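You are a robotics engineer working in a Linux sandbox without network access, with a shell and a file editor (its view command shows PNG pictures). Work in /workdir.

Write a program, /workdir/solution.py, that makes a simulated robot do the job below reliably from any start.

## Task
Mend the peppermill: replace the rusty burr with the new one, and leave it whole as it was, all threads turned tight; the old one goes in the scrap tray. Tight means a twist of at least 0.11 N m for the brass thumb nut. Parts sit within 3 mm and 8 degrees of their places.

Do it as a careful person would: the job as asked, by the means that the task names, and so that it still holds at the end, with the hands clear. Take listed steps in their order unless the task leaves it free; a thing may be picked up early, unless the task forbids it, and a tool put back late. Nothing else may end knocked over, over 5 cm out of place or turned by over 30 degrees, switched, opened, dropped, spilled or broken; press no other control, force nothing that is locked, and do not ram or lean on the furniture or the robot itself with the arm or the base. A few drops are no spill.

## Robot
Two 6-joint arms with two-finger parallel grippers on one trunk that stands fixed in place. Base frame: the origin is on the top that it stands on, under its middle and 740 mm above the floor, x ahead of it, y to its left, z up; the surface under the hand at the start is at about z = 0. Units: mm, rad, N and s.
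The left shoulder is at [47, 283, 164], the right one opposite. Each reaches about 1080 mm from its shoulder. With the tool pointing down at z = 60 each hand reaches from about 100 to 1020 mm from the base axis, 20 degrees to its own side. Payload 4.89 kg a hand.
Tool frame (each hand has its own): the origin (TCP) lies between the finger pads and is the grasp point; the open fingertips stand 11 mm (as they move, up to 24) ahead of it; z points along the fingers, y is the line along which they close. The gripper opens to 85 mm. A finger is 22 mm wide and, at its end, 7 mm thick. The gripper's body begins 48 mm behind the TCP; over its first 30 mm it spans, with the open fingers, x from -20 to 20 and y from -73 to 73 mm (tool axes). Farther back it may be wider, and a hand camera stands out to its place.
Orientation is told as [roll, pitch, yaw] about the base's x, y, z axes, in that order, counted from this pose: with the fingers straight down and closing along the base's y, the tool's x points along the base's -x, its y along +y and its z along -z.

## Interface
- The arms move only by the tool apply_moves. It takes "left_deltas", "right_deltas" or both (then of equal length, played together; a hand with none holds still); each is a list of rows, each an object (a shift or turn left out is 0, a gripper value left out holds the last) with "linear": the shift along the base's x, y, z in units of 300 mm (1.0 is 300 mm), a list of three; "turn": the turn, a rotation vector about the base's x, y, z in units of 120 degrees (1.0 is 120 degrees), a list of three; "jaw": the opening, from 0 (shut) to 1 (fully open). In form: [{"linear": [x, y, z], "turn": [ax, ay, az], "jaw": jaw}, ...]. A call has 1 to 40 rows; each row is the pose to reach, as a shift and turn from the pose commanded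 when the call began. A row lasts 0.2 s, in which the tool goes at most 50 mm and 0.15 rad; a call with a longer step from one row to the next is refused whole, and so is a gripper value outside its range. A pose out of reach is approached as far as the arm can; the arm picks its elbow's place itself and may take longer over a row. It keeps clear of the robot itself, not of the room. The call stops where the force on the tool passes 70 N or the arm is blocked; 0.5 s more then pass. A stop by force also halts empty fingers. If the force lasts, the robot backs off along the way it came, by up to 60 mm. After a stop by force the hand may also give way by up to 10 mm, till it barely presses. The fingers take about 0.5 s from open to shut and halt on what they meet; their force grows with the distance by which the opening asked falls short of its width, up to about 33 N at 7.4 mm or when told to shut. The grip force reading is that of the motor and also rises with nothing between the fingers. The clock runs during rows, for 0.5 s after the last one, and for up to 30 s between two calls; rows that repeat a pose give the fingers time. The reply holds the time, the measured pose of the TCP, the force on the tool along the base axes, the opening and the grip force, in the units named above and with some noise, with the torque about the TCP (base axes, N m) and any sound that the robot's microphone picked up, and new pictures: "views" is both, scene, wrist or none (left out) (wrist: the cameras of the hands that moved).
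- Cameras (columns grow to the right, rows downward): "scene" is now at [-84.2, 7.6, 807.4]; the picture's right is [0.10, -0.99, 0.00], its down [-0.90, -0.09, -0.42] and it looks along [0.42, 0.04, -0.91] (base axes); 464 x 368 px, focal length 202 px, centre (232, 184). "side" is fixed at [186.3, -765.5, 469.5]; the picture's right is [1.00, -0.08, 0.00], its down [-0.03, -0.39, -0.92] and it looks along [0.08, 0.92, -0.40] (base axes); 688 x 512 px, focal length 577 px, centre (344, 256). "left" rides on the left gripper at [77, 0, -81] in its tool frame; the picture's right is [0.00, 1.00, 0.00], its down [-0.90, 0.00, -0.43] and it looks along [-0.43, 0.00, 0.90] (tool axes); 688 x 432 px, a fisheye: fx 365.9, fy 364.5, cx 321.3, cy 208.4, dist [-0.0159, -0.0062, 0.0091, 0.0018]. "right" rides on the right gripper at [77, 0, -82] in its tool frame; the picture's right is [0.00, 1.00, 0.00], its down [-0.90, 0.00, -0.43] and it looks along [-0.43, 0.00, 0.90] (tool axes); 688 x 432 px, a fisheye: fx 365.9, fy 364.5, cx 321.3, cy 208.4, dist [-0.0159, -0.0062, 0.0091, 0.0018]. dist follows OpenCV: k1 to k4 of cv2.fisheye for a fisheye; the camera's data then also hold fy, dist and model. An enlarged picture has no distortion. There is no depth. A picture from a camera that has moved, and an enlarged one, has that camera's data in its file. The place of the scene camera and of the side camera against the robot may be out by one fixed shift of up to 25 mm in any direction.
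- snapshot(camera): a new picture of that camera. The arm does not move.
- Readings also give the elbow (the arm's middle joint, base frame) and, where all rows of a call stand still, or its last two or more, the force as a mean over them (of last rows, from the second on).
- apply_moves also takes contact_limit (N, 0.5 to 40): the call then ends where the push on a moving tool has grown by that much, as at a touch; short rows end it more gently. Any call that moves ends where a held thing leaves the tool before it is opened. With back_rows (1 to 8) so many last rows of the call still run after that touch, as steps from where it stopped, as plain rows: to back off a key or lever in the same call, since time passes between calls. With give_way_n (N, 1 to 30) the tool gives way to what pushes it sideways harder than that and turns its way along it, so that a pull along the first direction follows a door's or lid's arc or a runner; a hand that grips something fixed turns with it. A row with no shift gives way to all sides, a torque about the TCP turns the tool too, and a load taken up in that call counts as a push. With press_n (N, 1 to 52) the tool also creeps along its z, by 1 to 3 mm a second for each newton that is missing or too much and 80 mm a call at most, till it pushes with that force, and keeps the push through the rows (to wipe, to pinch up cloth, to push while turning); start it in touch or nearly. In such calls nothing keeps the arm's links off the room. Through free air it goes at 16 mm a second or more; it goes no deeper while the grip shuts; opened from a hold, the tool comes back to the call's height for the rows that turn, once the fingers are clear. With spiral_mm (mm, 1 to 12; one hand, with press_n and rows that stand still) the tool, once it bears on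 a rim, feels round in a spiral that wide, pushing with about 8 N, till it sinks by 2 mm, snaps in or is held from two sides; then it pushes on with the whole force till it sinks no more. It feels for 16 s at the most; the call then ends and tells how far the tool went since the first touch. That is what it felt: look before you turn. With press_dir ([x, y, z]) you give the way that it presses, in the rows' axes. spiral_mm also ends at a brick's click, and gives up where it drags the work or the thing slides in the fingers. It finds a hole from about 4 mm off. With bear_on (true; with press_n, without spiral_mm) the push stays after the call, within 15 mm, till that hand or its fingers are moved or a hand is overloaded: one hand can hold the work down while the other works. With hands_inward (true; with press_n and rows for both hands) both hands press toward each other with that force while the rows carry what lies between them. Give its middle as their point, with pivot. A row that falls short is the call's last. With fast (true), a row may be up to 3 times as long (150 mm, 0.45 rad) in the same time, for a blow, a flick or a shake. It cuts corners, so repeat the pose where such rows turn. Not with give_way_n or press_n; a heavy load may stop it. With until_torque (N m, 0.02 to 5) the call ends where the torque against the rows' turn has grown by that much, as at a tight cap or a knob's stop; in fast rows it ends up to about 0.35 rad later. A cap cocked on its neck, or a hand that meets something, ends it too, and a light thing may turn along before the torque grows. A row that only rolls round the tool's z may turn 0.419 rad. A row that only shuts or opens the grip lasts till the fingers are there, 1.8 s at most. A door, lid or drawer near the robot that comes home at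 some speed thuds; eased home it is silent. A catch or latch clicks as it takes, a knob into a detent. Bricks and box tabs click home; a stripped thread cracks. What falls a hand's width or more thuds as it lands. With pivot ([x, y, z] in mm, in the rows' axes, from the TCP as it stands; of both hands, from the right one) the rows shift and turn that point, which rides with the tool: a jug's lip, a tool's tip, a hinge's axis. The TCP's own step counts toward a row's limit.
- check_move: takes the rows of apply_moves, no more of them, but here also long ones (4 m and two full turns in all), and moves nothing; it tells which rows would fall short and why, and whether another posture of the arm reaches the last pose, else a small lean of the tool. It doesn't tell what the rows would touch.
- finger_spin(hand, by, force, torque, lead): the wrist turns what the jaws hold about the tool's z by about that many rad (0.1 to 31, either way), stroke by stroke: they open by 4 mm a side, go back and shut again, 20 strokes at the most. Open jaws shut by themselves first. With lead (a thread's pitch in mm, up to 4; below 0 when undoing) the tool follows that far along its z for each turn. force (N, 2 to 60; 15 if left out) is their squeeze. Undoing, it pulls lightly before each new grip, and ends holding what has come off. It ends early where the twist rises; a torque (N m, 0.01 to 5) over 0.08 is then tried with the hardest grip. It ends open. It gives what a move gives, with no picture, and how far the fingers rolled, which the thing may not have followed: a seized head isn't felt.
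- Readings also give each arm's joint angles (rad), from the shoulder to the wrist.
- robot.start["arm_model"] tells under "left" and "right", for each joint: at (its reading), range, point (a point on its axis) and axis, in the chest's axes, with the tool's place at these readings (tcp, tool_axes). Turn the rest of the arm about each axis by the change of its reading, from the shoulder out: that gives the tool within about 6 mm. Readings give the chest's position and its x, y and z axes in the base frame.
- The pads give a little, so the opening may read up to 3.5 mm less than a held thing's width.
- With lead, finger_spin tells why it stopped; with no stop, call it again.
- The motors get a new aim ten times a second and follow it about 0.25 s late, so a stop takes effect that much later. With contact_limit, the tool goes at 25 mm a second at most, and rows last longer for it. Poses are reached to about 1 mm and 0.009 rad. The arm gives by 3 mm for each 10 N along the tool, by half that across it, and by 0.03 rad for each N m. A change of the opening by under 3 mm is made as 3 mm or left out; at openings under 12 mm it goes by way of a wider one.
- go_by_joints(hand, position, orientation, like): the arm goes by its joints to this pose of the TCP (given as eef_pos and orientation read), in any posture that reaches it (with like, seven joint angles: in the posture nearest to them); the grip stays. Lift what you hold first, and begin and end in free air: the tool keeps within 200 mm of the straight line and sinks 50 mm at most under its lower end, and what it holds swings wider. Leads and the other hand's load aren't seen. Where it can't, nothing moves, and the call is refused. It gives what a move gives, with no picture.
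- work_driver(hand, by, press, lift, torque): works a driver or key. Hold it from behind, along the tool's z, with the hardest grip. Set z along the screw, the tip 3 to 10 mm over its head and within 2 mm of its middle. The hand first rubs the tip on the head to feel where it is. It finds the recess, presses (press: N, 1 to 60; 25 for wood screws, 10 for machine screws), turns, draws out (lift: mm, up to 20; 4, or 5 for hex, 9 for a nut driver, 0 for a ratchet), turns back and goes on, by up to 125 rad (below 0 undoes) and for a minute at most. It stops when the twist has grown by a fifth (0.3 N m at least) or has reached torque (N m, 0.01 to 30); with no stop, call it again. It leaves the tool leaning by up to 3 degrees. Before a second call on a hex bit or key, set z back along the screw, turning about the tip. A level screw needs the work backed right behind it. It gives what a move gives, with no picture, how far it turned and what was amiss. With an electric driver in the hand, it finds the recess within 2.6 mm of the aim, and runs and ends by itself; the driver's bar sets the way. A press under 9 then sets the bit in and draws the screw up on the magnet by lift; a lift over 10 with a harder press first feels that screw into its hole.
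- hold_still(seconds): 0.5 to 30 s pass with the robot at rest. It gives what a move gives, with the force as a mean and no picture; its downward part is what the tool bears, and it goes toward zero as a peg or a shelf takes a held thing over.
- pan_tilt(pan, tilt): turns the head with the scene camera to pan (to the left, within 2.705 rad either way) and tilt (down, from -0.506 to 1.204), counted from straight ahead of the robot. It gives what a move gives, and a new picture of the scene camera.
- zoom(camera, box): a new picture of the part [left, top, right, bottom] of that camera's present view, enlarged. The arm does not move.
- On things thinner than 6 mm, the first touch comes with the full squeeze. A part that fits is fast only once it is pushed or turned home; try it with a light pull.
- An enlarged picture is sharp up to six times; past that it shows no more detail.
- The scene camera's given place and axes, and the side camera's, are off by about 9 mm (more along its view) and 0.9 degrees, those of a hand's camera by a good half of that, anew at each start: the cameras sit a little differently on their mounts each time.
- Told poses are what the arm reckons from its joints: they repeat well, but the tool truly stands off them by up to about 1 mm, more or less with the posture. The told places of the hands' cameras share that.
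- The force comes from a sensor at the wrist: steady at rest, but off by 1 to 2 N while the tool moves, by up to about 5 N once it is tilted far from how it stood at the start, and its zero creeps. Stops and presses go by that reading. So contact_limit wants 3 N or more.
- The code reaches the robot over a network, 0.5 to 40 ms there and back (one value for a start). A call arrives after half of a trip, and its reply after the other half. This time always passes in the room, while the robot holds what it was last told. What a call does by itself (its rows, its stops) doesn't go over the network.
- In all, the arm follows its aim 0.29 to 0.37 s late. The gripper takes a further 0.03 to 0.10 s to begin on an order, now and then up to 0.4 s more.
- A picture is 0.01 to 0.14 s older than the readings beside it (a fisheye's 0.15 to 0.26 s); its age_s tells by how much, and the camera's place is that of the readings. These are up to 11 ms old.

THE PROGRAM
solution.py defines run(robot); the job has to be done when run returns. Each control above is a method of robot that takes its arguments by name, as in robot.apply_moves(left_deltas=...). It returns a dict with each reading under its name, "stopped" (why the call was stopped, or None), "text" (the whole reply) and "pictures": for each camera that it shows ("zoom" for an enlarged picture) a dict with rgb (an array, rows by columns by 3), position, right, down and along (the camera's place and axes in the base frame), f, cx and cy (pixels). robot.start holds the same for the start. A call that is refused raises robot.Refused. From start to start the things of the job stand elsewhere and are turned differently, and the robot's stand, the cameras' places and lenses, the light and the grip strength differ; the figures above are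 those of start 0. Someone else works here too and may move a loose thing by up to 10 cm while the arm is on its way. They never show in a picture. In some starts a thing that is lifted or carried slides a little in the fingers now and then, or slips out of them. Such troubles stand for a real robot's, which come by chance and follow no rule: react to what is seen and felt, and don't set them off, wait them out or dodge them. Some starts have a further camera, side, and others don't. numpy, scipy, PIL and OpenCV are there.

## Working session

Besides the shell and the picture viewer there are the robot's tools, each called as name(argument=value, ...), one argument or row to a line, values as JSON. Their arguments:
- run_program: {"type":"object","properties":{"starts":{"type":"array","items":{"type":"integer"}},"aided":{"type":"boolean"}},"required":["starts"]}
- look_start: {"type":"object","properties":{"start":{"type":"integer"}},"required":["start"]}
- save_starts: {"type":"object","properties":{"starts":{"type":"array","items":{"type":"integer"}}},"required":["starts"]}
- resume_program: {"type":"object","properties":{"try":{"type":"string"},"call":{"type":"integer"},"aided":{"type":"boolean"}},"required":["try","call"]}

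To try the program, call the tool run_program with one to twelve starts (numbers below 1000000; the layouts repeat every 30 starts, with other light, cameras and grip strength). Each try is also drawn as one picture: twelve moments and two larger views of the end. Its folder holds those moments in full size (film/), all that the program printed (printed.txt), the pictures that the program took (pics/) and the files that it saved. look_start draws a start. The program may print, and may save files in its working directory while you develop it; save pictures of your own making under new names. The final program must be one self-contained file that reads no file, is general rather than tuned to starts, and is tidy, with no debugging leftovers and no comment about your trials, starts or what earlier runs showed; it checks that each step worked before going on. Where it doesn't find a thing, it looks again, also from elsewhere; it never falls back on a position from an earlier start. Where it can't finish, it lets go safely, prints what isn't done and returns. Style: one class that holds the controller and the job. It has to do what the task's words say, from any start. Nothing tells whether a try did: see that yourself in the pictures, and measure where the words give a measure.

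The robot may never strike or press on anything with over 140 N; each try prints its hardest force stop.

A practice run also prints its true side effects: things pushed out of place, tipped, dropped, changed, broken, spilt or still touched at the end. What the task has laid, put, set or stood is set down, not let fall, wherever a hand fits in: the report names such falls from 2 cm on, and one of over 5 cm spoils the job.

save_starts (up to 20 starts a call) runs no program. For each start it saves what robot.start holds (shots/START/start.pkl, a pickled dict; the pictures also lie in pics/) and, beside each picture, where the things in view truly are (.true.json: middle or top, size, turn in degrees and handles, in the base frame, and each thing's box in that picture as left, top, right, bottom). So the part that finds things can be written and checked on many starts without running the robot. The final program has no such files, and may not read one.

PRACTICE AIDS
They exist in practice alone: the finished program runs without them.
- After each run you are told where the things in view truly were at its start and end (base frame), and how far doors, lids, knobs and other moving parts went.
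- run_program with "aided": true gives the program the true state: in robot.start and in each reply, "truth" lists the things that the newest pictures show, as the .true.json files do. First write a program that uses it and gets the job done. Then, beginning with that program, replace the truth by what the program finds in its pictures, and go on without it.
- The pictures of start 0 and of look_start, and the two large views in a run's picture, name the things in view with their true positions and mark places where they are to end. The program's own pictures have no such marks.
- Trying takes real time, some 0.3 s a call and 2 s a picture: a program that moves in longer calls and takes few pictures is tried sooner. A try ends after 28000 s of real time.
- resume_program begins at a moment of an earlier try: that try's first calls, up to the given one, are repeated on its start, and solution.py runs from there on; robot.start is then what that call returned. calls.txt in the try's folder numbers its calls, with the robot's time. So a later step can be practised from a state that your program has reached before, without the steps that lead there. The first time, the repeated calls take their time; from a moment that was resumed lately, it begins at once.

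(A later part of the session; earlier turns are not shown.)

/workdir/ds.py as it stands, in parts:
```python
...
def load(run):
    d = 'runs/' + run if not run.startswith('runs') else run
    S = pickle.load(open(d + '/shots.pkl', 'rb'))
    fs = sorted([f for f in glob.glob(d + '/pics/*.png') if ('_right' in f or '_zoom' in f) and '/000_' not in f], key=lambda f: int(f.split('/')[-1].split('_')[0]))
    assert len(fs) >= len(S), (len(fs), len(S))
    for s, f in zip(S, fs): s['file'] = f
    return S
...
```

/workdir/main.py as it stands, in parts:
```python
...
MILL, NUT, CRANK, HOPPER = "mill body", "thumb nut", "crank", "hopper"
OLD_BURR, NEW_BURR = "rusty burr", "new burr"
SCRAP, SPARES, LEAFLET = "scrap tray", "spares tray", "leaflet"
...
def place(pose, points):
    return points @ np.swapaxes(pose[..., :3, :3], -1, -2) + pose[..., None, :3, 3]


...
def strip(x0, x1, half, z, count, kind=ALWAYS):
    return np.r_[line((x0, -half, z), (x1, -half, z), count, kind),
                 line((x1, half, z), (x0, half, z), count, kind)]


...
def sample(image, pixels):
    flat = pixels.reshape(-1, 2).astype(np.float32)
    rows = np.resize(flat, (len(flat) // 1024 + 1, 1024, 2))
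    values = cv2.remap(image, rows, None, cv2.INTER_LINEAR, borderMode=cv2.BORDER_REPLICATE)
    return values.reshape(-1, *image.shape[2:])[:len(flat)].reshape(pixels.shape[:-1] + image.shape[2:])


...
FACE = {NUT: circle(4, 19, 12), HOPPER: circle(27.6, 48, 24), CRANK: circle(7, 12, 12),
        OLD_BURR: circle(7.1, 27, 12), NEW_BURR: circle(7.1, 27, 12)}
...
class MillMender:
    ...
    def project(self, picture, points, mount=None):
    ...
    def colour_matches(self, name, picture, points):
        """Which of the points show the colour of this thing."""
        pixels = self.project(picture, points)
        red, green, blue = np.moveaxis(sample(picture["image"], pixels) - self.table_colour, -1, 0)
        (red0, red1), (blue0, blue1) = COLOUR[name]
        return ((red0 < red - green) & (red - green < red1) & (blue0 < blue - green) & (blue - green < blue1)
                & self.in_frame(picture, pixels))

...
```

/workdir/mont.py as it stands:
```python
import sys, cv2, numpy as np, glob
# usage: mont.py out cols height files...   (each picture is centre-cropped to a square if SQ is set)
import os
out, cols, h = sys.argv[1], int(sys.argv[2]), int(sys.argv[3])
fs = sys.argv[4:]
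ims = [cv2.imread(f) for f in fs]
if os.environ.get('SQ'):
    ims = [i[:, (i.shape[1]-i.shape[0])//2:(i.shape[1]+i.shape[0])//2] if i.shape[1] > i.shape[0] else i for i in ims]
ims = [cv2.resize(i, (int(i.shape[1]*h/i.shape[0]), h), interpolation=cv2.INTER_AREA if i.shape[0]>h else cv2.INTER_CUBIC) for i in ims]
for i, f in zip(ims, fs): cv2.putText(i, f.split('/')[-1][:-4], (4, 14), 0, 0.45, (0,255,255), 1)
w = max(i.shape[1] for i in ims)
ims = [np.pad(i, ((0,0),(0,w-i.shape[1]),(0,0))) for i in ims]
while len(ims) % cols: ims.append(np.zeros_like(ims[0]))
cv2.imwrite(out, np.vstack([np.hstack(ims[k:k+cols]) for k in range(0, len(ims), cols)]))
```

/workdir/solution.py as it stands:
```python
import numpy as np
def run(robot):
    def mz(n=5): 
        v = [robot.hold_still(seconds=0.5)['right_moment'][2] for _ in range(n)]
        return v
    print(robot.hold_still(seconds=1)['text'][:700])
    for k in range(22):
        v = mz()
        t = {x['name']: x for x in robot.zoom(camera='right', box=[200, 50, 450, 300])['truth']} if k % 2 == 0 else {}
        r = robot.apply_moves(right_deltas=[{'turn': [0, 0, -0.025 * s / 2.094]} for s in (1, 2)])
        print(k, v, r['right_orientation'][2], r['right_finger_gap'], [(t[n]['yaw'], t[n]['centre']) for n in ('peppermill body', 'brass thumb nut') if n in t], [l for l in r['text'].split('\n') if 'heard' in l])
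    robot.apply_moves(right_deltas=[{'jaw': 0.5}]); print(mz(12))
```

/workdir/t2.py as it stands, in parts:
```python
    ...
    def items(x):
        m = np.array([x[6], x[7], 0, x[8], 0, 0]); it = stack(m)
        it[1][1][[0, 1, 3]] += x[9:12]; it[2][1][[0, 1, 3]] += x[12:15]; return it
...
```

```bash
cd /workdir && cat > debug.py <<'EOF'


# ---- development harness (not part of the final program) ----
import pickle as _pickle, time as _time, traceback as _tb, builtins as _b
_LOG = None
_NAMES = {MILL: 'peppermill body', NUT: 'brass thumb nut', CRANK: 'mill crank', HOPPER: 'brass hopper', OLD_BURR: 'rusty burr',
          NEW_BURR: 'new burr', SCRAP: 'scrap tray', SPARES: 'blue spares tray', LEAFLET: 'peppermill leaflet'}
_depth = [0]
def _log(*a):
    _LOG.write('  ' * _depth[0] + ' '.join(str(x) for x in a) + '\n'); _LOG.flush()
def print(*a):
    _log('PRINT', *a); _b.print(*a)
def _p(T):
    e = np.degrees(Rotation.from_matrix(T[:3, :3]).as_euler('ZYX'))
    return '(%.1f %.1f %.1f | %.1f %.1f %.1f)' % (*T[:3, 3], *e)
def _f(x):
    if isinstance(x, np.ndarray) and x.shape == (4, 4): return _p(x)
    if isinstance(x, np.ndarray): return str(np.round(x, 2).tolist()) if x.size < 16 else 'arr%s' % (x.shape,)
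    if isinstance(x, dict): return 'pic#%s' % x.get('call') if 'image' in x else '{%d}' % len(x)
    if isinstance(x, (list, tuple)): return '[' + ', '.join(_f(y) for y in x[:4]) + (', ..' if len(x) > 4 else '') + ']'
    if isinstance(x, (float, np.floating)): return '%.3f' % x
    if callable(x): return x.__name__
    return str(x)
class _Rec:
    def __init__(self, robot):
        self._r = robot; self.start = robot.start; self.Refused = robot.Refused; self.n = 0; self.truth = {}
        self._out = open('rec.pkl', 'wb') if not getattr(robot, 'replay', False) else None
        self._keep('start', {}, robot.start)
    def _keep(self, name, kw, r):
        for t in r.get('truth') or []: self.truth[t['name']] = dict(t, call=self.n)
        if self._out:
            r2 = dict(r); r2['pictures'] = {k: {a: (cv2.imencode('.png', np.asarray(b, np.uint8))[1] if a == 'rgb' else b) for a, b in p.items()} for k, p in (r.get('pictures') or {}).items() if k in ('right', 'zoom')}
            if name != 'start':
                for p in r2['pictures'].values(): p['rgb'] = None
            _pickle.dump((name, kw, r2), self._out); self._out.flush()
    def __getattr__(self, name):
        def call(**kw):
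            r = getattr(self._r, name)(**kw); self.n += 1; self._keep(name, kw, r)
            if name in ('apply_moves', 'hold_still'):
                extra = [e for e in r['text'].split('head pan')[-1].split('\n')[1:] if 'changed by as much' not in e and e.strip()]
                opts = {k: v for k, v in kw.items() if 'deltas' not in k}
                if extra or (opts and name != 'hold_still') or any('jaw' in row for row in kw.get('right_deltas', [])):
                    _log('.%d t%.0f' % (self.n, r['clock']), opts or '', r['right_eef_pos'], r['right_orientation'], 'F', r['right_wrist_force'], 'Mz', r['right_moment'][2], 'gap', r['right_finger_gap'], '!!' if extra else '', ' '.join(extra)[:230])
            return r
        return call
def _truth(self, name):
    t = self.robot.truth.get(_NAMES.get(name))
    if not t or name not in self.things: return ''
    c = np.array(t.get('centre', t.get('top')), float)
    pose = self.hand @ self.grip if self.held == name else self.things[name]
    mine = place(pose, np.array([[-30. if name == CRANK else 0, 0, 0]]))[0]
    return 'TRUTH#%d %s %s yaw %s tilt %s z %s | est %s err %s' % (t['call'], name, c[:2].tolist(), t.get('yaw'), t.get('tilt'), t.get('foot_top_z'), _p(pose), np.round(mine[:2] - c[:2], 1).tolist())
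def _wrapm(m):
    f = getattr(MillMender, m)
    quiet = m in ('refine', 'is_part', 'choose', 'adjust')
    def g(self, *a, **k):
        if not quiet:
            _log('>%s #%d' % (m, self.robot.n), *[_f(x) for x in a], *['%s=%s' % (x, _f(y)) for x, y in k.items()]); _depth[0] += 1
        t0 = _time.process_time()
        try:
            r = f(self, *a, **k)
        except Exception as e:
            if not quiet: _depth[0] -= 1
            _log('<%s RAISED %r' % (m, e)); raise
        if not quiet: _depth[0] -= 1
        name = a[0] if a and isinstance(a[0], str) else MILL if m in ('see_mill', 'calibrate', 'find_mill') else self.held if m == 'measure_grip' else NUT if m == 'measure_nut' else LEAFLET if m == 'find_leaflet' else None
        if m == 'refine': _log('refine', _f(a[0]), a[1], _f(r))
        elif m == 'adjust':
            if len(a[0]) > 1: _log('adjust', np.round(r[0], 3).tolist(), _f(r[1]))
        elif m == 'is_part':
            face = place(a[2], FACE[a[0]][:, :3]); c = np.median(sample(a[1]['image'], self.project(a[1], face)) - self.table_colour, axis=0)
            _log('is_part', a[0], r, 'q %.2f' % a[3], 'col %.2f' % self.colour_matches(a[0], a[1], face).mean(), 'rg %.2f bg %.2f g %.2f' % (c[0] - c[1], c[2] - c[1], c[1]))
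        elif m == 'choose': _log('choose', _f(r))
        else:
            extra = _truth(self, name) if m in ('see_mill', 'calibrate', 'find_mill', 'measure_grip', 'locate', 'measure_nut', 'find_tray', 'find_leaflet', 'search') else ''
            if m == 'measure_grip': extra = 'grip ' + _p(self.grip) + ' ' + extra
            if m == 'calibrate': extra = 'mount ' + _p(self.mount) + ' ' + extra
            if r is not None or extra: _log('<%s' % m, _f(r), 'cpu %.1f' % (_time.process_time() - t0), extra)
        return r
    g.__name__ = m
    setattr(MillMender, m, g)
for _m in ('get_ready survey find_tray find_leaflet find_mill calibrate see_mill see_on_shaft see_resting measure_grip scan search plan_grasp locate pick '
           'close_on let_go set_down park scrap fit bring grip_nut measure_nut nut_comes_off unscrew torque_up run_down tighten withdraw refine is_part choose adjust '
           'find_fallen stand_up check_end').split():
    if hasattr(MillMender, _m): _wrapm(_m)
_note = MillMender.note
MillMender.note = lambda self, picture: dict(_note(self, picture), call=self.robot.n)


def run(robot, log='log.txt', hook=None):
    global _LOG
    _LOG = open(log, 'w'); _depth[0] = 0
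    rec = _Rec(robot)
    job = MillMender(rec)
    if hook: hook(job)
    try:
        job.run()
    except Exception:
        _log(_tb.format_exc()); _b.print(_tb.format_exc()[-600:])
    _log('END calls', rec.n, 'clock', job.state['clock'], 'cpu', _time.process_time())
    return job
EOF
cat > mk.sh <<'EOF'
#!/bin/sh
cd /workdir && cat main.py debug.py > solution.py && python3 -c "import solution" && echo ok
EOF
chmod +x mk.sh && ./mk.sh; python3 -m pyflakes main.py 2>&1 | head; python3 - <<'EOF'
import pickle
s = pickle.load(open('/workdir/shots/0/start.pkl','rb'))
print(s.keys()); print({k:v for k,v in s['pictures']['right'].items() if k!='rgb'})
EOF
```

```text
ok
python3.13: No module named pyflakes
dict_keys(['stopped', 'text', 'clock', 'left_eef_pos', 'left_orientation', 'left_wrist_force', 'left_moment', 'left_finger_gap', 'left_grip_force', 'left_joint angles', 'left_elbow', 'right_eef_pos', 'right_orientation', 'right_wrist_force', 'right_moment', 'right_finger_gap', 'right_grip_force', 'right_joint angles', 'right_elbow', 'chest position', 'chest axes', 'head pan, tilt', 'pictures', 'arm_model'])
{'position': array([ 428.9, -241.1,  466.3]), 'right': array([-8.e-04,  1.e+00, -4.e-04]), 'down': array([0.903 , 0.001 , 0.4296]), 'along': array([ 4.296e-01, -1.000e-04, -9.030e-01]), 'f': 365.9, 'cx': 321.3, 'cy': 208.4, 'fy': 364.5, 'dist': array([-0.0159, -0.0062,  0.0091,  0.0018]), 'model': 'fisheye', 'age_s': 0.197}
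```

run_program(
  starts=[0,1,2],
  aided=true,
)

```text
start 0: the program ran to its end; ended at 139 s after 162 calls; force stops 0; side effects: mill nut is still touched; picture: runs/017_start0/film.png
truly, at the start (base frame, mm): peppermill body middle [276.0, 10.0, 69.0], turned -76.0 degrees; new burr middle [212.0, -262.0, 19.0], turned -77.0 degrees; brass hopper middle [276.0, 10.0, 89.0], turned -76.0 degrees; mill crank middle [283.0, -19.0, 130.0], turned -76.0 degrees; brass thumb nut middle [276.0, 10.0, 137.0], turned -76.0 degrees; rusty burr middle [276.0, 10.0, 79.0], turned -76.0 degrees; mill scrap top [253.0, 302.0, 4.0], turned -76.0 degrees; peppermill leaflet middle [461.0, 65.0, 133.0], turned -88.0 degrees
truly, at the end (base frame, mm): peppermill body middle [276.0, 11.0, 69.0], turned -76.0 degrees; new burr middle [212.0, -262.0, 19.0], turned -77.0 degrees; brass hopper middle [276.0, 11.0, 89.0], turned -76.0 degrees; mill crank middle [283.0, -20.0, 128.0], turned -76.0 degrees; brass thumb nut middle [276.0, 10.0, 177.0], turned 48.0 degrees; rusty burr middle [276.0, 11.0, 79.0], turned -76.0 degrees; mill scrap top [253.0, 302.0, 4.0], turned -76.0 degrees; peppermill leaflet middle [461.0, 65.0, 133.0], turned -88.0 degrees; blue spares tray middle [212.0, -262.0, 6.0], turned -77.0 degrees; scrap tray middle [253.0, 302.0, 11.0], turned -76.0 degrees
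Stopped: the hand cannot get to a place for the thumb nut. Not done: take off the thumb nut, take off the crank, take off the hopper, scrap the rusty burr, fit the new burr, fit the hopper, fit the crank, fit the thumb nut, tighten the thumb nut.
The hand is not clear: the hand cannot get to a place for the thumb nut.

start 1: the program ran to its end; ended at 134 s after 202 calls; force stops 0; side effects: mill nut is still touched; picture: runs/017_start1/film.png
truly, at the start (base frame, mm): peppermill body middle [424.0, 99.0, 69.0], turned -37.0 degrees; new burr middle [320.0, -334.0, 19.0], turned -105.0 degrees; brass hopper middle [424.0, 99.0, 89.0], turned -37.0 degrees; mill crank middle [448.0, 81.0, 130.0], turned -37.0 degrees; brass thumb nut middle [424.0, 99.0, 137.0], turned -37.0 degrees; rusty burr middle [424.0, 99.0, 79.0], turned -37.0 degrees; mill scrap top [483.0, 291.0, 4.0], turned -70.0 degrees; scrap tray middle [483.0, 291.0, 11.0], turned -70.0 degrees; peppermill leaflet middle [619.0, -12.0, 133.0], turned -89.0 degrees
truly, at the end (base frame, mm): peppermill body middle [424.0, 100.0, 69.0], turned -37.0 degrees; new burr middle [320.0, -334.0, 19.0], turned -105.0 degrees; brass hopper middle [424.0, 99.0, 89.0], turned -37.0 degrees; mill crank middle [449.0, 81.0, 128.0], turned -37.0 degrees; brass thumb nut middle [424.0, 99.0, 177.0], turned 89.0 degrees; rusty burr middle [424.0, 99.0, 79.0], turned -37.0 degrees; mill scrap top [483.0, 291.0, 4.0], turned -70.0 degrees; peppermill leaflet middle [619.0, -12.0, 133.0], turned -89.0 degrees; scrap tray middle [483.0, 291.0, 11.0], turned -70.0 degrees
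Stopped: the hand cannot get to a place for the thumb nut. Not done: take off the thumb nut, take off the crank, take off the hopper, scrap the rusty burr, fit the new burr, fit the hopper, fit the crank, fit the thumb nut, tighten the thumb nut.
The hand is not clear: the hand cannot get to a place for the thumb nut.

start 2: the program ran to its end; ended at 135 s after 164 calls; force stops 0; side effects: mill nut is still touched; picture: runs/017_start2/film.png
truly, at the start (base frame, mm): peppermill body middle [302.0, -63.0, 69.0], turned -67.0 degrees; new burr middle [186.0, -277.0, 19.0], turned -96.0 degrees; brass hopper middle [302.0, -63.0, 89.0], turned -67.0 degrees; mill crank middle [314.0, -91.0, 130.0], turned -67.0 degrees; brass thumb nut middle [302.0, -63.0, 137.0], turned -67.0 degrees; rusty burr middle [302.0, -63.0, 79.0], turned -67.0 degrees; mill scrap top [284.0, 282.0, 4.0], turned -98.0 degrees; peppermill leaflet middle [480.0, 50.0, 133.0], turned -90.0 degrees
truly, at the end (base frame, mm): peppermill body middle [302.0, -63.0, 69.0], turned -66.0 degrees; new burr middle [186.0, -277.0, 19.0], turned -96.0 degrees; brass hopper middle [302.0, -63.0, 89.0], turned -66.0 degrees; mill crank middle [314.0, -92.0, 128.0], turned -66.0 degrees; brass thumb nut middle [302.0, -63.0, 177.0], turned 60.0 degrees; rusty burr middle [302.0, -63.0, 79.0], turned -66.0 degrees; mill scrap top [284.0, 282.0, 4.0], turned -98.0 degrees; peppermill leaflet middle [480.0, 50.0, 133.0], turned -90.0 degrees; blue spares tray middle [186.0, -277.0, 6.0], turned -96.0 degrees; scrap tray middle [284.0, 282.0, 11.0], turned -98.0 degrees
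Stopped: the hand cannot get to a place for the thumb nut. Not done: take off the thumb nut, take off the crank, take off the hopper, scrap the rusty burr, fit the new burr, fit the hopper, fit the crank, fit the thumb nut, tighten the thumb nut.
The hand is not clear: the hand cannot get to a place for the thumb nut.
```

```bash
cd /workdir && cut -c1-260 runs/017_start0/log.txt | head -130
```

```text
>get_ready #0
  >survey #2
    >find_leaflet #11 [pic#5, pic#8, pic#11]
    <find_leaflet None cpu 1.5 TRUTH#11 leaflet [461.0, 65.0] yaw -88.0 tilt 0 z [0.0, 265.0] | est (355.9 58.2 0.0 | 2.3 0.0 0.0) err [-105.1, -6.8]
    >find_tray #11 spares tray [pic#5, pic#8, pic#11]
    <find_tray True cpu 0.1 TRUTH#5 spares tray [212.0, -262.0] yaw -77.0 tilt 0 z [0.0, 12.0] | est (200.0 -268.3 0.0 | 103.4 0.0 0.0) err [-12.0, -6.3]
    >find_tray #11 scrap tray [pic#5, pic#8, pic#11]
    <find_tray True cpu 0.1 TRUTH#11 scrap tray [253.0, 302.0] yaw -76.0 tilt 0 z [0.0, 22.0] | est (241.3 296.8 0.0 | 105.1 0.0 0.0) err [-11.7, -5.2]
    >find_mill #11 [pic#5, pic#8, pic#11]
      refine pic#14 mill body [(271.5 2.7 -0.1 | -75.7 -0.4 -0.1), 0.434]
    <find_mill True cpu 0.6 TRUTH#14 mill body [276.0, 10.0] yaw -76.0 tilt 0 z [0.0, 137.0] | est (271.4 2.7 0.0 | -75.8 0.0 0.0) err [-4.6, -7.3]
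  >calibrate #14
    adjust [-1.58, 5.003, 3.536, 0.013, 0.009, -0.009, 4.236, 7.584, -0.006, 0.089, -0.019, 0.001, -0.032, -0.03, 0.001] 0.603
    adjust [-1.639, 4.899, 3.391, 0.013, 0.01, -0.009, 4.173, 7.596, -0.006, 0.084, 0.015, 0.0, 0.003, 0.038, 0.001] 0.617
  <calibrate True cpu 2.1 mount (-1.6 4.9 3.4 | 0.7 0.6 -0.5) TRUTH#30 mill body [276.0, 10.0] yaw -76.0 tilt 0 z [0.0, 137.0] | est (275.5 10.3 0.0 | -76.1 0.0 0.0) err [-0.5, 0.3]
  >find_tray #30 spares tray [pic#5, pic#8, pic#11]
  <find_tray True cpu 0.1 TRUTH#30 spares tray [212.0, -262.0] yaw -77.0 tilt 0 z [0.0, 12.0] | est (210.1 -263.3 0.0 | 103.0 0.0 0.0) err [-1.9, -1.3]
>unscrew #30
  >measure_nut #30
    .31 t45  [271.0, 2.7, 200.0] [-0.002, -0.002, -1.166] F [-0.8, 0.2, -0.2] Mz -0.02 gap 41.2  
    >see_mill #32
      refine pic#34 mill body [(276.1 10.4 -0.0 | -76.2 -0.0 -0.0), 0.692]
    <see_mill pic#34 cpu 0.1 TRUTH#34 mill body [276.0, 10.0] yaw -76.0 tilt 0 z [0.0, 137.0] | est (276.1 10.4 -0.0 | -76.2 -0.0 -0.0) err [0.1, 0.4]
    >see_on_shaft #34 thumb nut pic#34
      refine pic#34 thumb nut [(276.1 10.5 127.2 | -76.2 0.1 -0.1), 0.940]
      is_part thumb nut True q 0.94 col 1.00 rg 0.07 bg -0.54 g -0.04
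    <see_on_shaft True cpu 0.1 
  <measure_nut 127.264 cpu 0.2 TRUTH#34 thumb nut [276.0, 10.0] yaw -76.0 tilt 0 z [127.0, 146.0] | est (276.1 10.5 127.2 | -76.2 0.1 -0.1) err [0.1, 0.5]
  >grip_nut #34 127.264 -2.850
    .35 t49  [275.4, 10.2, 200.1] [0.0, -0.002, -1.326] F [-0.8, 0.2, -0.3] Mz 0.01 gap 35.9  
    .38 t54 {'contact_limit': 4} [276.1, 10.6, 154.1] [0.0, -0.002, -2.012] F [-0.2, 0.2, 0.1] Mz -0.01 gap 35.9  
    .40 t56  [275.9, 10.7, 154.3] [-0.002, -0.002, -2.012] F [-1.1, 0.7, 0.3] Mz 0.0 gap 24.9  
  <grip_nut [0.060, -0.010] cpu 0.0 
  >grip_nut #41 128.171 -2.850
    .42 t61  [275.9, 10.7, 154.1] [-0.001, -0.002, -2.597] F [-1.1, 0.0, 0.2] Mz 0.0 gap 36.9  
    .46 t68  [275.7, 10.6, 154.7] [0.0, -0.003, -2.013] F [-1.8, 0.4, 0.3] Mz 0.0 gap 24.9  
  <grip_nut [-0.360, -0.010] cpu 0.0 
  >grip_nut #47 129.078 -2.850
    .48 t72  [276.0, 10.4, 155.5] [0.0, -0.003, -2.592] F [-0.9, 0.1, 0.1] Mz -0.01 gap 36.9  
    .52 t79  [276.0, 10.3, 155.3] [-0.001, 0.0, -2.009] F [-0.2, -0.4, -0.4] Mz -0.01 gap 24.9  
  <grip_nut [-0.340, 0.000] cpu 0.0 
  >grip_nut #53 129.985 -2.850
    .54 t84  [275.7, 10.6, 156.1] [-0.002, 0.0, -2.592] F [-0.7, -0.4, 0.3] Mz 0.0 gap 35.9  
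    .58 t91  [275.7, 10.4, 156.6] [0.0, -0.002, -2.011] F [-0.2, 0.5, 0.0] Mz 0.0 gap 24.9  
  <grip_nut [-0.530, 0.000] cpu 0.0 
  >grip_nut #59 130.892 -2.850
    .60 t96  [275.9, 10.4, 157.5] [0.0, -0.003, -2.592] F [-0.3, 0.1, -0.3] Mz -0.02 gap 35.9  
    .64 t102  [275.7, 10.4, 157.3] [0.002, 0.0, -2.009] F [-1.0, 0.7, 0.1] Mz -0.02 gap 24.9  
  <grip_nut [-0.310, -0.020] cpu 0.0 
  >grip_nut #65 131.800 -2.850
    .66 t107  [275.6, 10.5, 158.2] [0.001, 0.0, -2.592] F [-0.6, 0.3, -0.3] Mz -0.02 gap 37.2  
    .70 t114  [275.9, 10.8, 158.1] [-0.003, -0.003, -2.007] F [-1.8, 1.3, 0.5] Mz 0.0 gap 24.9  
  <grip_nut [0.250, 0.000] cpu 0.0 
  >nut_comes_off #71 0.250
  <nut_comes_off False cpu 0.0 
  >grip_nut #73 132.707 -2.850
    .74 t121  [275.8, 10.5, 158.8] [-0.002, 0.004, -2.597] F [-0.2, 0.3, -0.5] Mz -0.02 gap 36.9  
    .78 t128  [275.8, 10.5, 158.7] [-0.002, -0.002, -2.015] F [-0.8, -0.7, 0.1] Mz 0.01 gap 24.3  
  <grip_nut [-0.610, -0.010] cpu 0.0 
  >nut_comes_off #79 -0.610
  <nut_comes_off True cpu 0.0 
>bring #82 thumb nut park is_parked
  >park #82 thumb nut
    >set_down #82 [(140.0 -90.0 0.0 | -76.2 0.0 0.0), (140.0 -90.0 0.0 | -122.0 0.0 0.0), (140.0 -90.0 0.0 | -30.3 0.0 0.0), (150.0 -130.0 0.0 | -76.2 0.0 0.0), ..]
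      choose None
      choose None
      choose None
      choose None
      choose None
      choose None
      choose None
      choose None
      choose None
      choose None
      choose None
      choose None
      choose None
      choose None
      choose None
      choose None
      choose None
      choose None
      choose None
      choose None
      choose None
      choose None
      choose None
      choose None
      choose None
      choose None
      choose None
      choose None
      choose None
      choose None
    <set_down RAISED RuntimeError('the hand cannot get to a place for the thumb nut')
  <park RAISED RuntimeError('the hand cannot get to a place for the thumb nut')
<bring RAISED RuntimeError('the hand cannot get to a place for the thumb nut')
PRINT Stopped: the hand cannot get to a place for the thumb nut. Not done: take off the thumb nut, take off the crank, take off the hopper, scrap the rusty burr, fit the new burr, fit the hopper, fit the crank, fit the thumb nut, tighten the thumb nut.
>withdraw #122
  >park #122 thumb nut
    >set_down #122 [(140.0 -90.0 0.0 | -76.2 0.0 0.0), (140.0 -90.0 0.0 | -122.0 0.0 0.0), (140.0 -90.0 0.0 | -30.3 0.0 0.0), (150.0 -130.0 0.0 | -76.2 0.0 0.0), ..]
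      choose None
      choose None
      choose None
      choose None
      choose None
      choose None
      choose None
      choose None
      choose None
      choose None
      choose None
      choose None
      choose None
      choose None
      choose None
      choose None
      choose None
      choose None
      choose None
      choose None
      choose None
      choose None
      choose None
      choose None
      choose None
      choose None
      choose None
      choose None
      choose None
```

```bash
cd /workdir && cat > replay.py <<'EOF'
import pickle, glob, cv2, numpy as np, sys
class Diverged(BaseException): pass
class Refused(Exception): pass
def records(run):
    d = run if run.startswith('runs') else 'runs/' + run
    out = []
    with open(d + '/rec.pkl', 'rb') as f:
        while True:
            try: out.append(pickle.load(f))
            except EOFError: break
    fs = sorted([f for f in glob.glob(d + '/pics/*.png') if ('_right' in f or '_zoom' in f) and '/000_' not in f], key=lambda f: int(f.split('/')[-1].split('_')[0]))
    for name, kw, r in out:
        for k, p in r['pictures'].items():
            if name == 'start': p['rgb'] = cv2.imdecode(p['rgb'], 1)
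            elif fs: p['file'] = fs.pop(0)
    return out
def loaded(p):
    return dict(p, rgb=cv2.imread(p['file'])[:, :, ::-1].copy()) if 'file' in p else p
class Replay:
    replay = True; Refused = Refused
    def __init__(self, run, stop=None):
        self.recs = records(run); self.start = self.recs[0][2]; self.i = 0; self.stop = stop
    def __getattr__(self, name):
        def call(**kw):
            self.i += 1
            if self.i >= len(self.recs) or self.recs[self.i][0] != name or (self.stop and self.i > self.stop): raise Diverged(self.i, name)
            r = dict(self.recs[self.i][2]); r['pictures'] = {k: loaded(p) for k, p in r['pictures'].items()}
            return r
        return call
def job_at(run, stop, S=None):
    """Replays a run with its own solution.py up to a call; returns the job and the module."""
    import importlib.util
    if S is None:
        spec = importlib.util.spec_from_file_location('sol', 'runs/%s/solution.py' % run); S = importlib.util.module_from_spec(spec); spec.loader.exec_module(S)
    box = []
    try: S.run(Replay(run, stop), log='/tmp/replay.txt', hook=box.append)
    except Diverged as e: print('replay ended', e)
    return box[0], S
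if __name__ == '__main__':
    recs = records(sys.argv[1])
    for i in map(int, sys.argv[2:]):
        n, kw, r = recs[i]
        print(i, n, {k: (len(v) if isinstance(v, list) else v) for k, v in kw.items()}, [p.get('file') for p in r['pictures'].values()], r['text'][:900] if n == 'check_move' else '')
EOF
python3 replay.py 017_start0 83 84 85 86 90 100 101 110 14; grep -n "set_down #" runs/017_start[12]/log.txt | cut -c1-220
```

```text
runs/017_start1/log.txt:64:    >set_down #82 [(290.0 180.0 0.0 | -37.0 0.0 0.0), (290.0 180.0 0.0 | -82.8 0.0 0.0), (290.0 180.0 0.0 | 8.9 0.0 0.0), (300.0 200.0 0.0 | -37.0 0.0 0.0), ..]
runs/017_start1/log.txt:101:    >set_down #142 [(290.0 180.0 0.0 | -37.0 0.0 0.0), (290.0 180.0 0.0 | -82.8 0.0 0.0), (290.0 180.0 0.0 | 8.9 0.0 0.0), (300.0 200.0 0.0 | -37.0 0.0 0.0), ..]
runs/017_start2/log.txt:64:    >set_down #84 [(240.0 80.0 0.0 | -66.5 0.0 0.0), (240.0 80.0 0.0 | -112.3 0.0 0.0), (240.0 80.0 0.0 | -20.6 0.0 0.0), (210.0 70.0 0.0 | -66.5 0.0 0.0), ..]
runs/017_start2/log.txt:101:    >set_down #124 [(240.0 80.0 0.0 | -66.5 0.0 0.0), (240.0 80.0 0.0 | -112.3 0.0 0.0), (240.0 80.0 0.0 | -20.6 0.0 0.0), (210.0 70.0 0.0 | -66.5 0.0 0.0), ..]Traceback (most recent call last):
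  File "/workdir/replay.py", line 40, in <module>
    recs = records(sys.argv[1])
  File "/workdir/replay.py", line 7, in records
    with open(d + '/rec.pkl', 'rb') as f:
         ~~~~^^^^^^^^^^^^^^^^^^^^^^
FileNotFoundError: [Errno 2] No such file or directory: 'runs/017_start0/rec.pkl'
```

```bash
cd /workdir && ls -la runs/017_start0 runs/015_start13 | head -30; cat runs/017_start0/printed.txt; sed -n 80,100p runs/017_start0/calls.txt
```

```text
runs/015_start13:
total 1584
drwxr-xr-x  4 agent agent    4096 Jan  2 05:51 .
drwxr-xr-x 40 agent agent    4096 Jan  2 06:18 ..
-rw-r--r--  1 agent agent    7435 Jan  1  1970 calls.txt
drwxr-xr-x  2 agent agent    4096 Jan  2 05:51 film
-rw-r--r--  1 agent agent 1462118 Jan  1  1970 film.png
-rw-r--r--  1 agent agent    8564 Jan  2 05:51 log.txt
drwxr-xr-x  2 agent agent    4096 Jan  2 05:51 pics
-rw-r--r--  1 agent agent       0 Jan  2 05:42 printed.txt
-rw-r--r--  1 agent agent  101463 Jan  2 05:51 shots.pkl
-rw-r--r--  1 agent agent   16888 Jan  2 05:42 solution.py

runs/017_start0:
total 1500
drwxr-xr-x  4 agent agent    4096 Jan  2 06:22 .
drwxr-xr-x 40 agent agent    4096 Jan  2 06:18 ..
-rw-r--r--  1 agent agent    3558 Jan  1  1970 calls.txt
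drwxr-xr-x  2 agent agent    4096 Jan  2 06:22 film
-rw-r--r--  1 agent agent 1438359 Jan  1  1970 film.png
-rw-r--r--  1 agent agent    6723 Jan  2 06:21 log.txt
drwxr-xr-x  2 agent agent    4096 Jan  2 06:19 pics
-rw-r--r--  1 agent agent     320 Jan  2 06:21 printed.txt
-rw-r--r--  1 agent agent   59636 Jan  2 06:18 solution.py
Stopped: the hand cannot get to a place for the thumb nut. Not done: take off the thumb nut, take off the crank, take off the hopper, scrap the rusty burr, fit the new burr, fit the hopper, fit the crank, fit the thumb nut, tighten the thumb nut.
The hand is not clear: the hand cannot get to a place for the thumb nut.
80 133.2 s apply_moves
81 134.7 s apply_moves
82 135.9 s apply_moves
83 136.0 s check_move
84 136.1 s check_move
85 136.1 s check_move
86 136.2 s check_move
87 136.2 s check_move
88 136.2 s check_move
89 136.3 s check_move
90 136.3 s check_move
91 136.3 s check_move
92 136.4 s check_move
93 136.4 s check_move
94 136.4 s check_move
95 136.5 s check_move
96 136.5 s check_move
97 136.6 s check_move
98 136.6 s check_move
99 136.7 s check_move
100 136.7 s check_move
```

```bash
cd /workdir && python3 - <<'EOF'
import re
s = open('debug.py').read()
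s = s.replace("""self._out = open('rec.pkl', 'wb') if not getattr(robot, 'replay', False) else None""", """self._out = [] if not getattr(robot, 'replay', False) else None""")
s = s.replace("""        if self._out:
            r2 = dict(r); r2['pictures'] = {k: {a: (cv2.imencode('.png', np.asarray(b, np.uint8))[1] if a == 'rgb' else b) for a, b in p.items()} for k, p in (r.get('pictures') or {}).items() if k in ('right', 'zoom')}
            if name != 'start':
                for p in r2['pictures'].values(): p['rgb'] = None
            _pickle.dump((name, kw, r2), self._out); self._out.flush()
""", """        if self._out is not None:
            r2 = {k: v for k, v in r.items() if not k.startswith(('chest', 'head')) and (name == 'start' or not k.startswith('left'))}
            r2['pictures'] = {k: {a: b for a, b in p.items() if a != 'rgb'} for k, p in (r.get('pictures') or {}).items() if k in ('right', 'zoom')}
            if name != 'check_move': r2['text'] = 'head pan' + r['text'].split('head pan')[-1][:400]
            self._out.append((name, {k: v for k, v in kw.items() if 'deltas' not in k}, r2))
""")
s = s.replace("""            return r
        return call""", """            if name == 'check_move' and 'every row' not in r['text']: _log('.%d check' % self.n, len(kw['right_deltas']), r['text'][:260].replace('\\n', ' '))
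            return r
        return call""")
s = s.replace("""    return job
""", """    if rec._out is not None:
        import lzma
        open('rec.pkl', 'wb').write(lzma.compress(_pickle.dumps(rec._out)))
    return job
""")
open('debug.py', 'w').write(s)
s = open('replay.py').read()
s = s.replace("""    out = []
    with open(d + '/rec.pkl', 'rb') as f:
        while True:
            try: out.append(pickle.load(f))
            except EOFError: break
""", """    import lzma
    out = pickle.loads(lzma.decompress(open(d + '/rec.pkl', 'rb').read()))
""").replace("p['rgb'] = cv2.imdecode(p['rgb'], 1)", "p['rgb'] = cv2.imread(d + '/pics/000_right.png')[:, :, ::-1].copy()")
open('replay.py', 'w').write(s)
EOF
grep -n "def ok" -A14 aided3.py; cat > solution.py <<'EOF'
import numpy as np
def run(robot):
    print(robot.start['right_eef_pos'], robot.start['right_orientation'])
    for rows in ([{'linear':[0,0,0.1]}], [{'linear':[0,0,0.1]}, {'linear':[-0.3,-0.2,0.1], 'turn':[0,0,0.3]}, {'linear':[-0.3,-0.2,-0.5], 'turn':[0,0,0.3]}]):
        r = robot.check_move(right_deltas=rows); print(r.keys()); print(r['text'])
EOF
```

```text
79:    def ok(self, pts, R):
80-        poses = []
81-        for p in pts: poses.append((np.array(p, float), R))
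82-        mid = self.path(pts[0], R, 1000, 1.0)
83-        return 'every row' in self.robot.check_move(right_deltas=self.rows(mid + poses[1:], self.pos, self.rot))['text']
84-    def over(self, p, R, z=190, jaw=None):
85-        if self.pos[2] < z - 2: self.move([*self.pos[:2], z], step=25)
86-        self.move([p[0], p[1], max(z, self.pos[2])], R, jaw=jaw)
87-        if self.pos[2] > z + 2: self.move([p[0], p[1], z], R)
88-    def jaw(self, w):
89-        return self.play([{'jaw': w / 85}])
90-    def keep(self, p, kind, tag):
91-        self.shots.append(dict(tag=tag, kind=kind, cam={k: v for k, v in p.items() if k != 'rgb'}, pos=self.pos, rot=self.rot, gap=self.r['right_finger_gap'], truth=dict(self.truth), t=self.r['clock']))
92-        pickle.dump(self.shots, open('shots.pkl', 'wb'))
93-    def snap(self, cam='right', tag=''):
```

run_program(
  starts=[0],
  aided=true,
)

```text
start 0: the program ran to its end; ended at 0 s after 2 calls; force stops 0; side effects: none; picture: runs/018_start0/film.png
truly, at the start (base frame, mm): peppermill body middle [276.0, 10.0, 69.0], turned -76.0 degrees; new burr middle [212.0, -262.0, 19.0], turned -77.0 degrees; brass hopper middle [276.0, 10.0, 89.0], turned -76.0 degrees; mill crank middle [283.0, -19.0, 130.0], turned -76.0 degrees; brass thumb nut middle [276.0, 10.0, 137.0], turned -76.0 degrees; rusty burr middle [276.0, 10.0, 79.0], turned -76.0 degrees; mill scrap top [253.0, 302.0, 4.0], turned -76.0 degrees; peppermill leaflet middle [461.0, 65.0, 133.0], turned -88.0 degrees
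truly, at the end (base frame, mm): peppermill body middle [276.0, 10.0, 69.0], turned -76.0 degrees; new burr middle [212.0, -262.0, 19.0], turned -77.0 degrees; brass hopper middle [276.0, 10.0, 89.0], turned -76.0 degrees; mill crank middle [283.0, -19.0, 130.0], turned -76.0 degrees; brass thumb nut middle [276.0, 10.0, 137.0], turned -76.0 degrees; rusty burr middle [276.0, 10.0, 79.0], turned -76.0 degrees; mill scrap top [253.0, 302.0, 4.0], turned -76.0 degrees; peppermill leaflet middle [461.0, 65.0, 133.0], turned -88.0 degrees
[506.5, -241.2, 385.4] [0.0, 0.0, 0.0]
dict_keys(['stopped', 'text', 'every row is in reach', 'truth', 'pictures'])
every row is in reach
dict_keys(['stopped', 'text', 'every row is in reach', 'truth', 'pictures'])
every row is in reach
```

```bash
cd /workdir && ./mk.sh
```

```text
ok
```

run_program(
  starts=[2],
  aided=true,
)

```text
start 2: the program ran to its end; ended at 138 s after 175 calls; force stops 0; side effects: mill nut is still touched; picture: runs/019_start2/film.png
truly, at the start (base frame, mm): peppermill body middle [302.0, -63.0, 69.0], turned -67.0 degrees; new burr middle [186.0, -277.0, 19.0], turned -96.0 degrees; brass hopper middle [302.0, -63.0, 89.0], turned -67.0 degrees; mill crank middle [314.0, -91.0, 130.0], turned -67.0 degrees; brass thumb nut middle [302.0, -63.0, 137.0], turned -67.0 degrees; rusty burr middle [302.0, -63.0, 79.0], turned -67.0 degrees; mill scrap top [284.0, 282.0, 4.0], turned -98.0 degrees; peppermill leaflet middle [480.0, 50.0, 133.0], turned -90.0 degrees
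truly, at the end (base frame, mm): peppermill body middle [302.0, -63.0, 69.0], turned -66.0 degrees; new burr middle [186.0, -277.0, 19.0], turned -96.0 degrees; brass hopper middle [302.0, -63.0, 89.0], turned -66.0 degrees; mill crank middle [314.0, -92.0, 128.0], turned -66.0 degrees; brass thumb nut middle [302.0, -63.0, 177.0], turned 60.0 degrees; rusty burr middle [302.0, -63.0, 79.0], turned -66.0 degrees; mill scrap top [284.0, 282.0, 4.0], turned -98.0 degrees; peppermill leaflet middle [480.0, 50.0, 133.0], turned -90.0 degrees; blue spares tray middle [186.0, -277.0, 6.0], turned -96.0 degrees; scrap tray middle [284.0, 282.0, 11.0], turned -98.0 degrees
Stopped: the hand cannot get to a place for the thumb nut. Not done: take off the thumb nut, take off the crank, take off the hopper, scrap the rusty burr, fit the new burr, fit the hopper, fit the crank, fit the thumb nut, tighten the thumb nut.
The hand is not clear: the hand cannot get to a place for the thumb nut.
```

```bash
cd /workdir && ls -la runs/019_start2; grep -m6 check runs/019_start2/log.txt | cut -c1-330
```

```text
total 1480
drwxr-xr-x  4 agent agent    4096 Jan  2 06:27 .
drwxr-xr-x 42 agent agent    4096 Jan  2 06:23 ..
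-rw-r--r--  1 agent agent    3858 Jan  1  1970 calls.txt
drwxr-xr-x  2 agent agent    4096 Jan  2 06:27 film
-rw-r--r--  1 agent agent 1398430 Jan  1  1970 film.png
-rw-r--r--  1 agent agent   25305 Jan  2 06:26 log.txt
drwxr-xr-x  2 agent agent    4096 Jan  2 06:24 pics
-rw-r--r--  1 agent agent     320 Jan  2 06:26 printed.txt
-rw-r--r--  1 agent agent   60002 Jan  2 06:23 solution.py
      .88 check 15 right hand would fall short: row 8, 9, 10, 11, 12, 13, 14, 15 (row 8: joint 6 at its end (1 is at the shoulder); short by 6.0 mm and 2.705 rad; another posture of the arm reaches the last pose)
      .89 check 15 right hand would fall short: row 8, 9, 10, 11, 12, 13, 14, 15 (row 8: joint 6 at its end (1 is at the shoulder); short by 6.0 mm and 2.705 rad; another posture of the arm reaches the last pose)
      .90 check 13 right hand would fall short: row 8, 9, 10, 11, 12, 13 (row 8: joint 6 at its end (1 is at the shoulder); short by 8.0 mm and 2.461 rad; another posture of the arm reaches the last pose)
      .91 check 13 right hand would fall short: row 8, 9, 10, 11, 12, 13 (row 8: joint 6 at its end (1 is at the shoulder); short by 8.0 mm and 2.461 rad; another posture of the arm reaches the last pose)
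      .92 check 15 right hand would fall short: row 8, 9, 10, 11, 12, 13, 14, 15 (row 8: joint 6 at its end (1 is at the shoulder); short by 6.0 mm and 2.688 rad; another posture of the arm reaches the last pose)
      .93 check 15 right hand would fall short: row 8, 9, 10, 11, 12, 13, 14, 15 (row 8: joint 6 at its end (1 is at the shoulder); short by 6.0 mm and 2.688 rad; another posture of the arm reaches the last pose)
```

```bash
cd /workdir && sed -i "s/self._out = \[\] if not getattr(robot, 'replay', False) else None/self._out = [] if type(robot).__name__ != 'Replay' else None/" debug.py && ls runs/017_start0/pics | head -30 | tr '\n' ' '; cat runs/017_start0/pics/015_zoom.json 2>/dev/null; SQ=1 python3 mont.py v/a.png 4 340 $(ls runs/017_start0/pics/*zoom.png | head -8)
```

```text
000_left.json 000_left.png 000_right.json 000_right.png 000_scene.json 000_scene.png 000_side.json 000_side.png 006_right.json 006_right.png 009_right.json 009_right.png 013_right.json 013_right.png 017_zoom.json 017_zoom.png 020_zoom.json 020_zoom.png 024_zoom.json 024_zoom.png 027_zoom.json 027_zoom.png 031_zoom.json 031_zoom.png 036_zoom.json 036_zoom.png 041_zoom.json 041_zoom.png 
```

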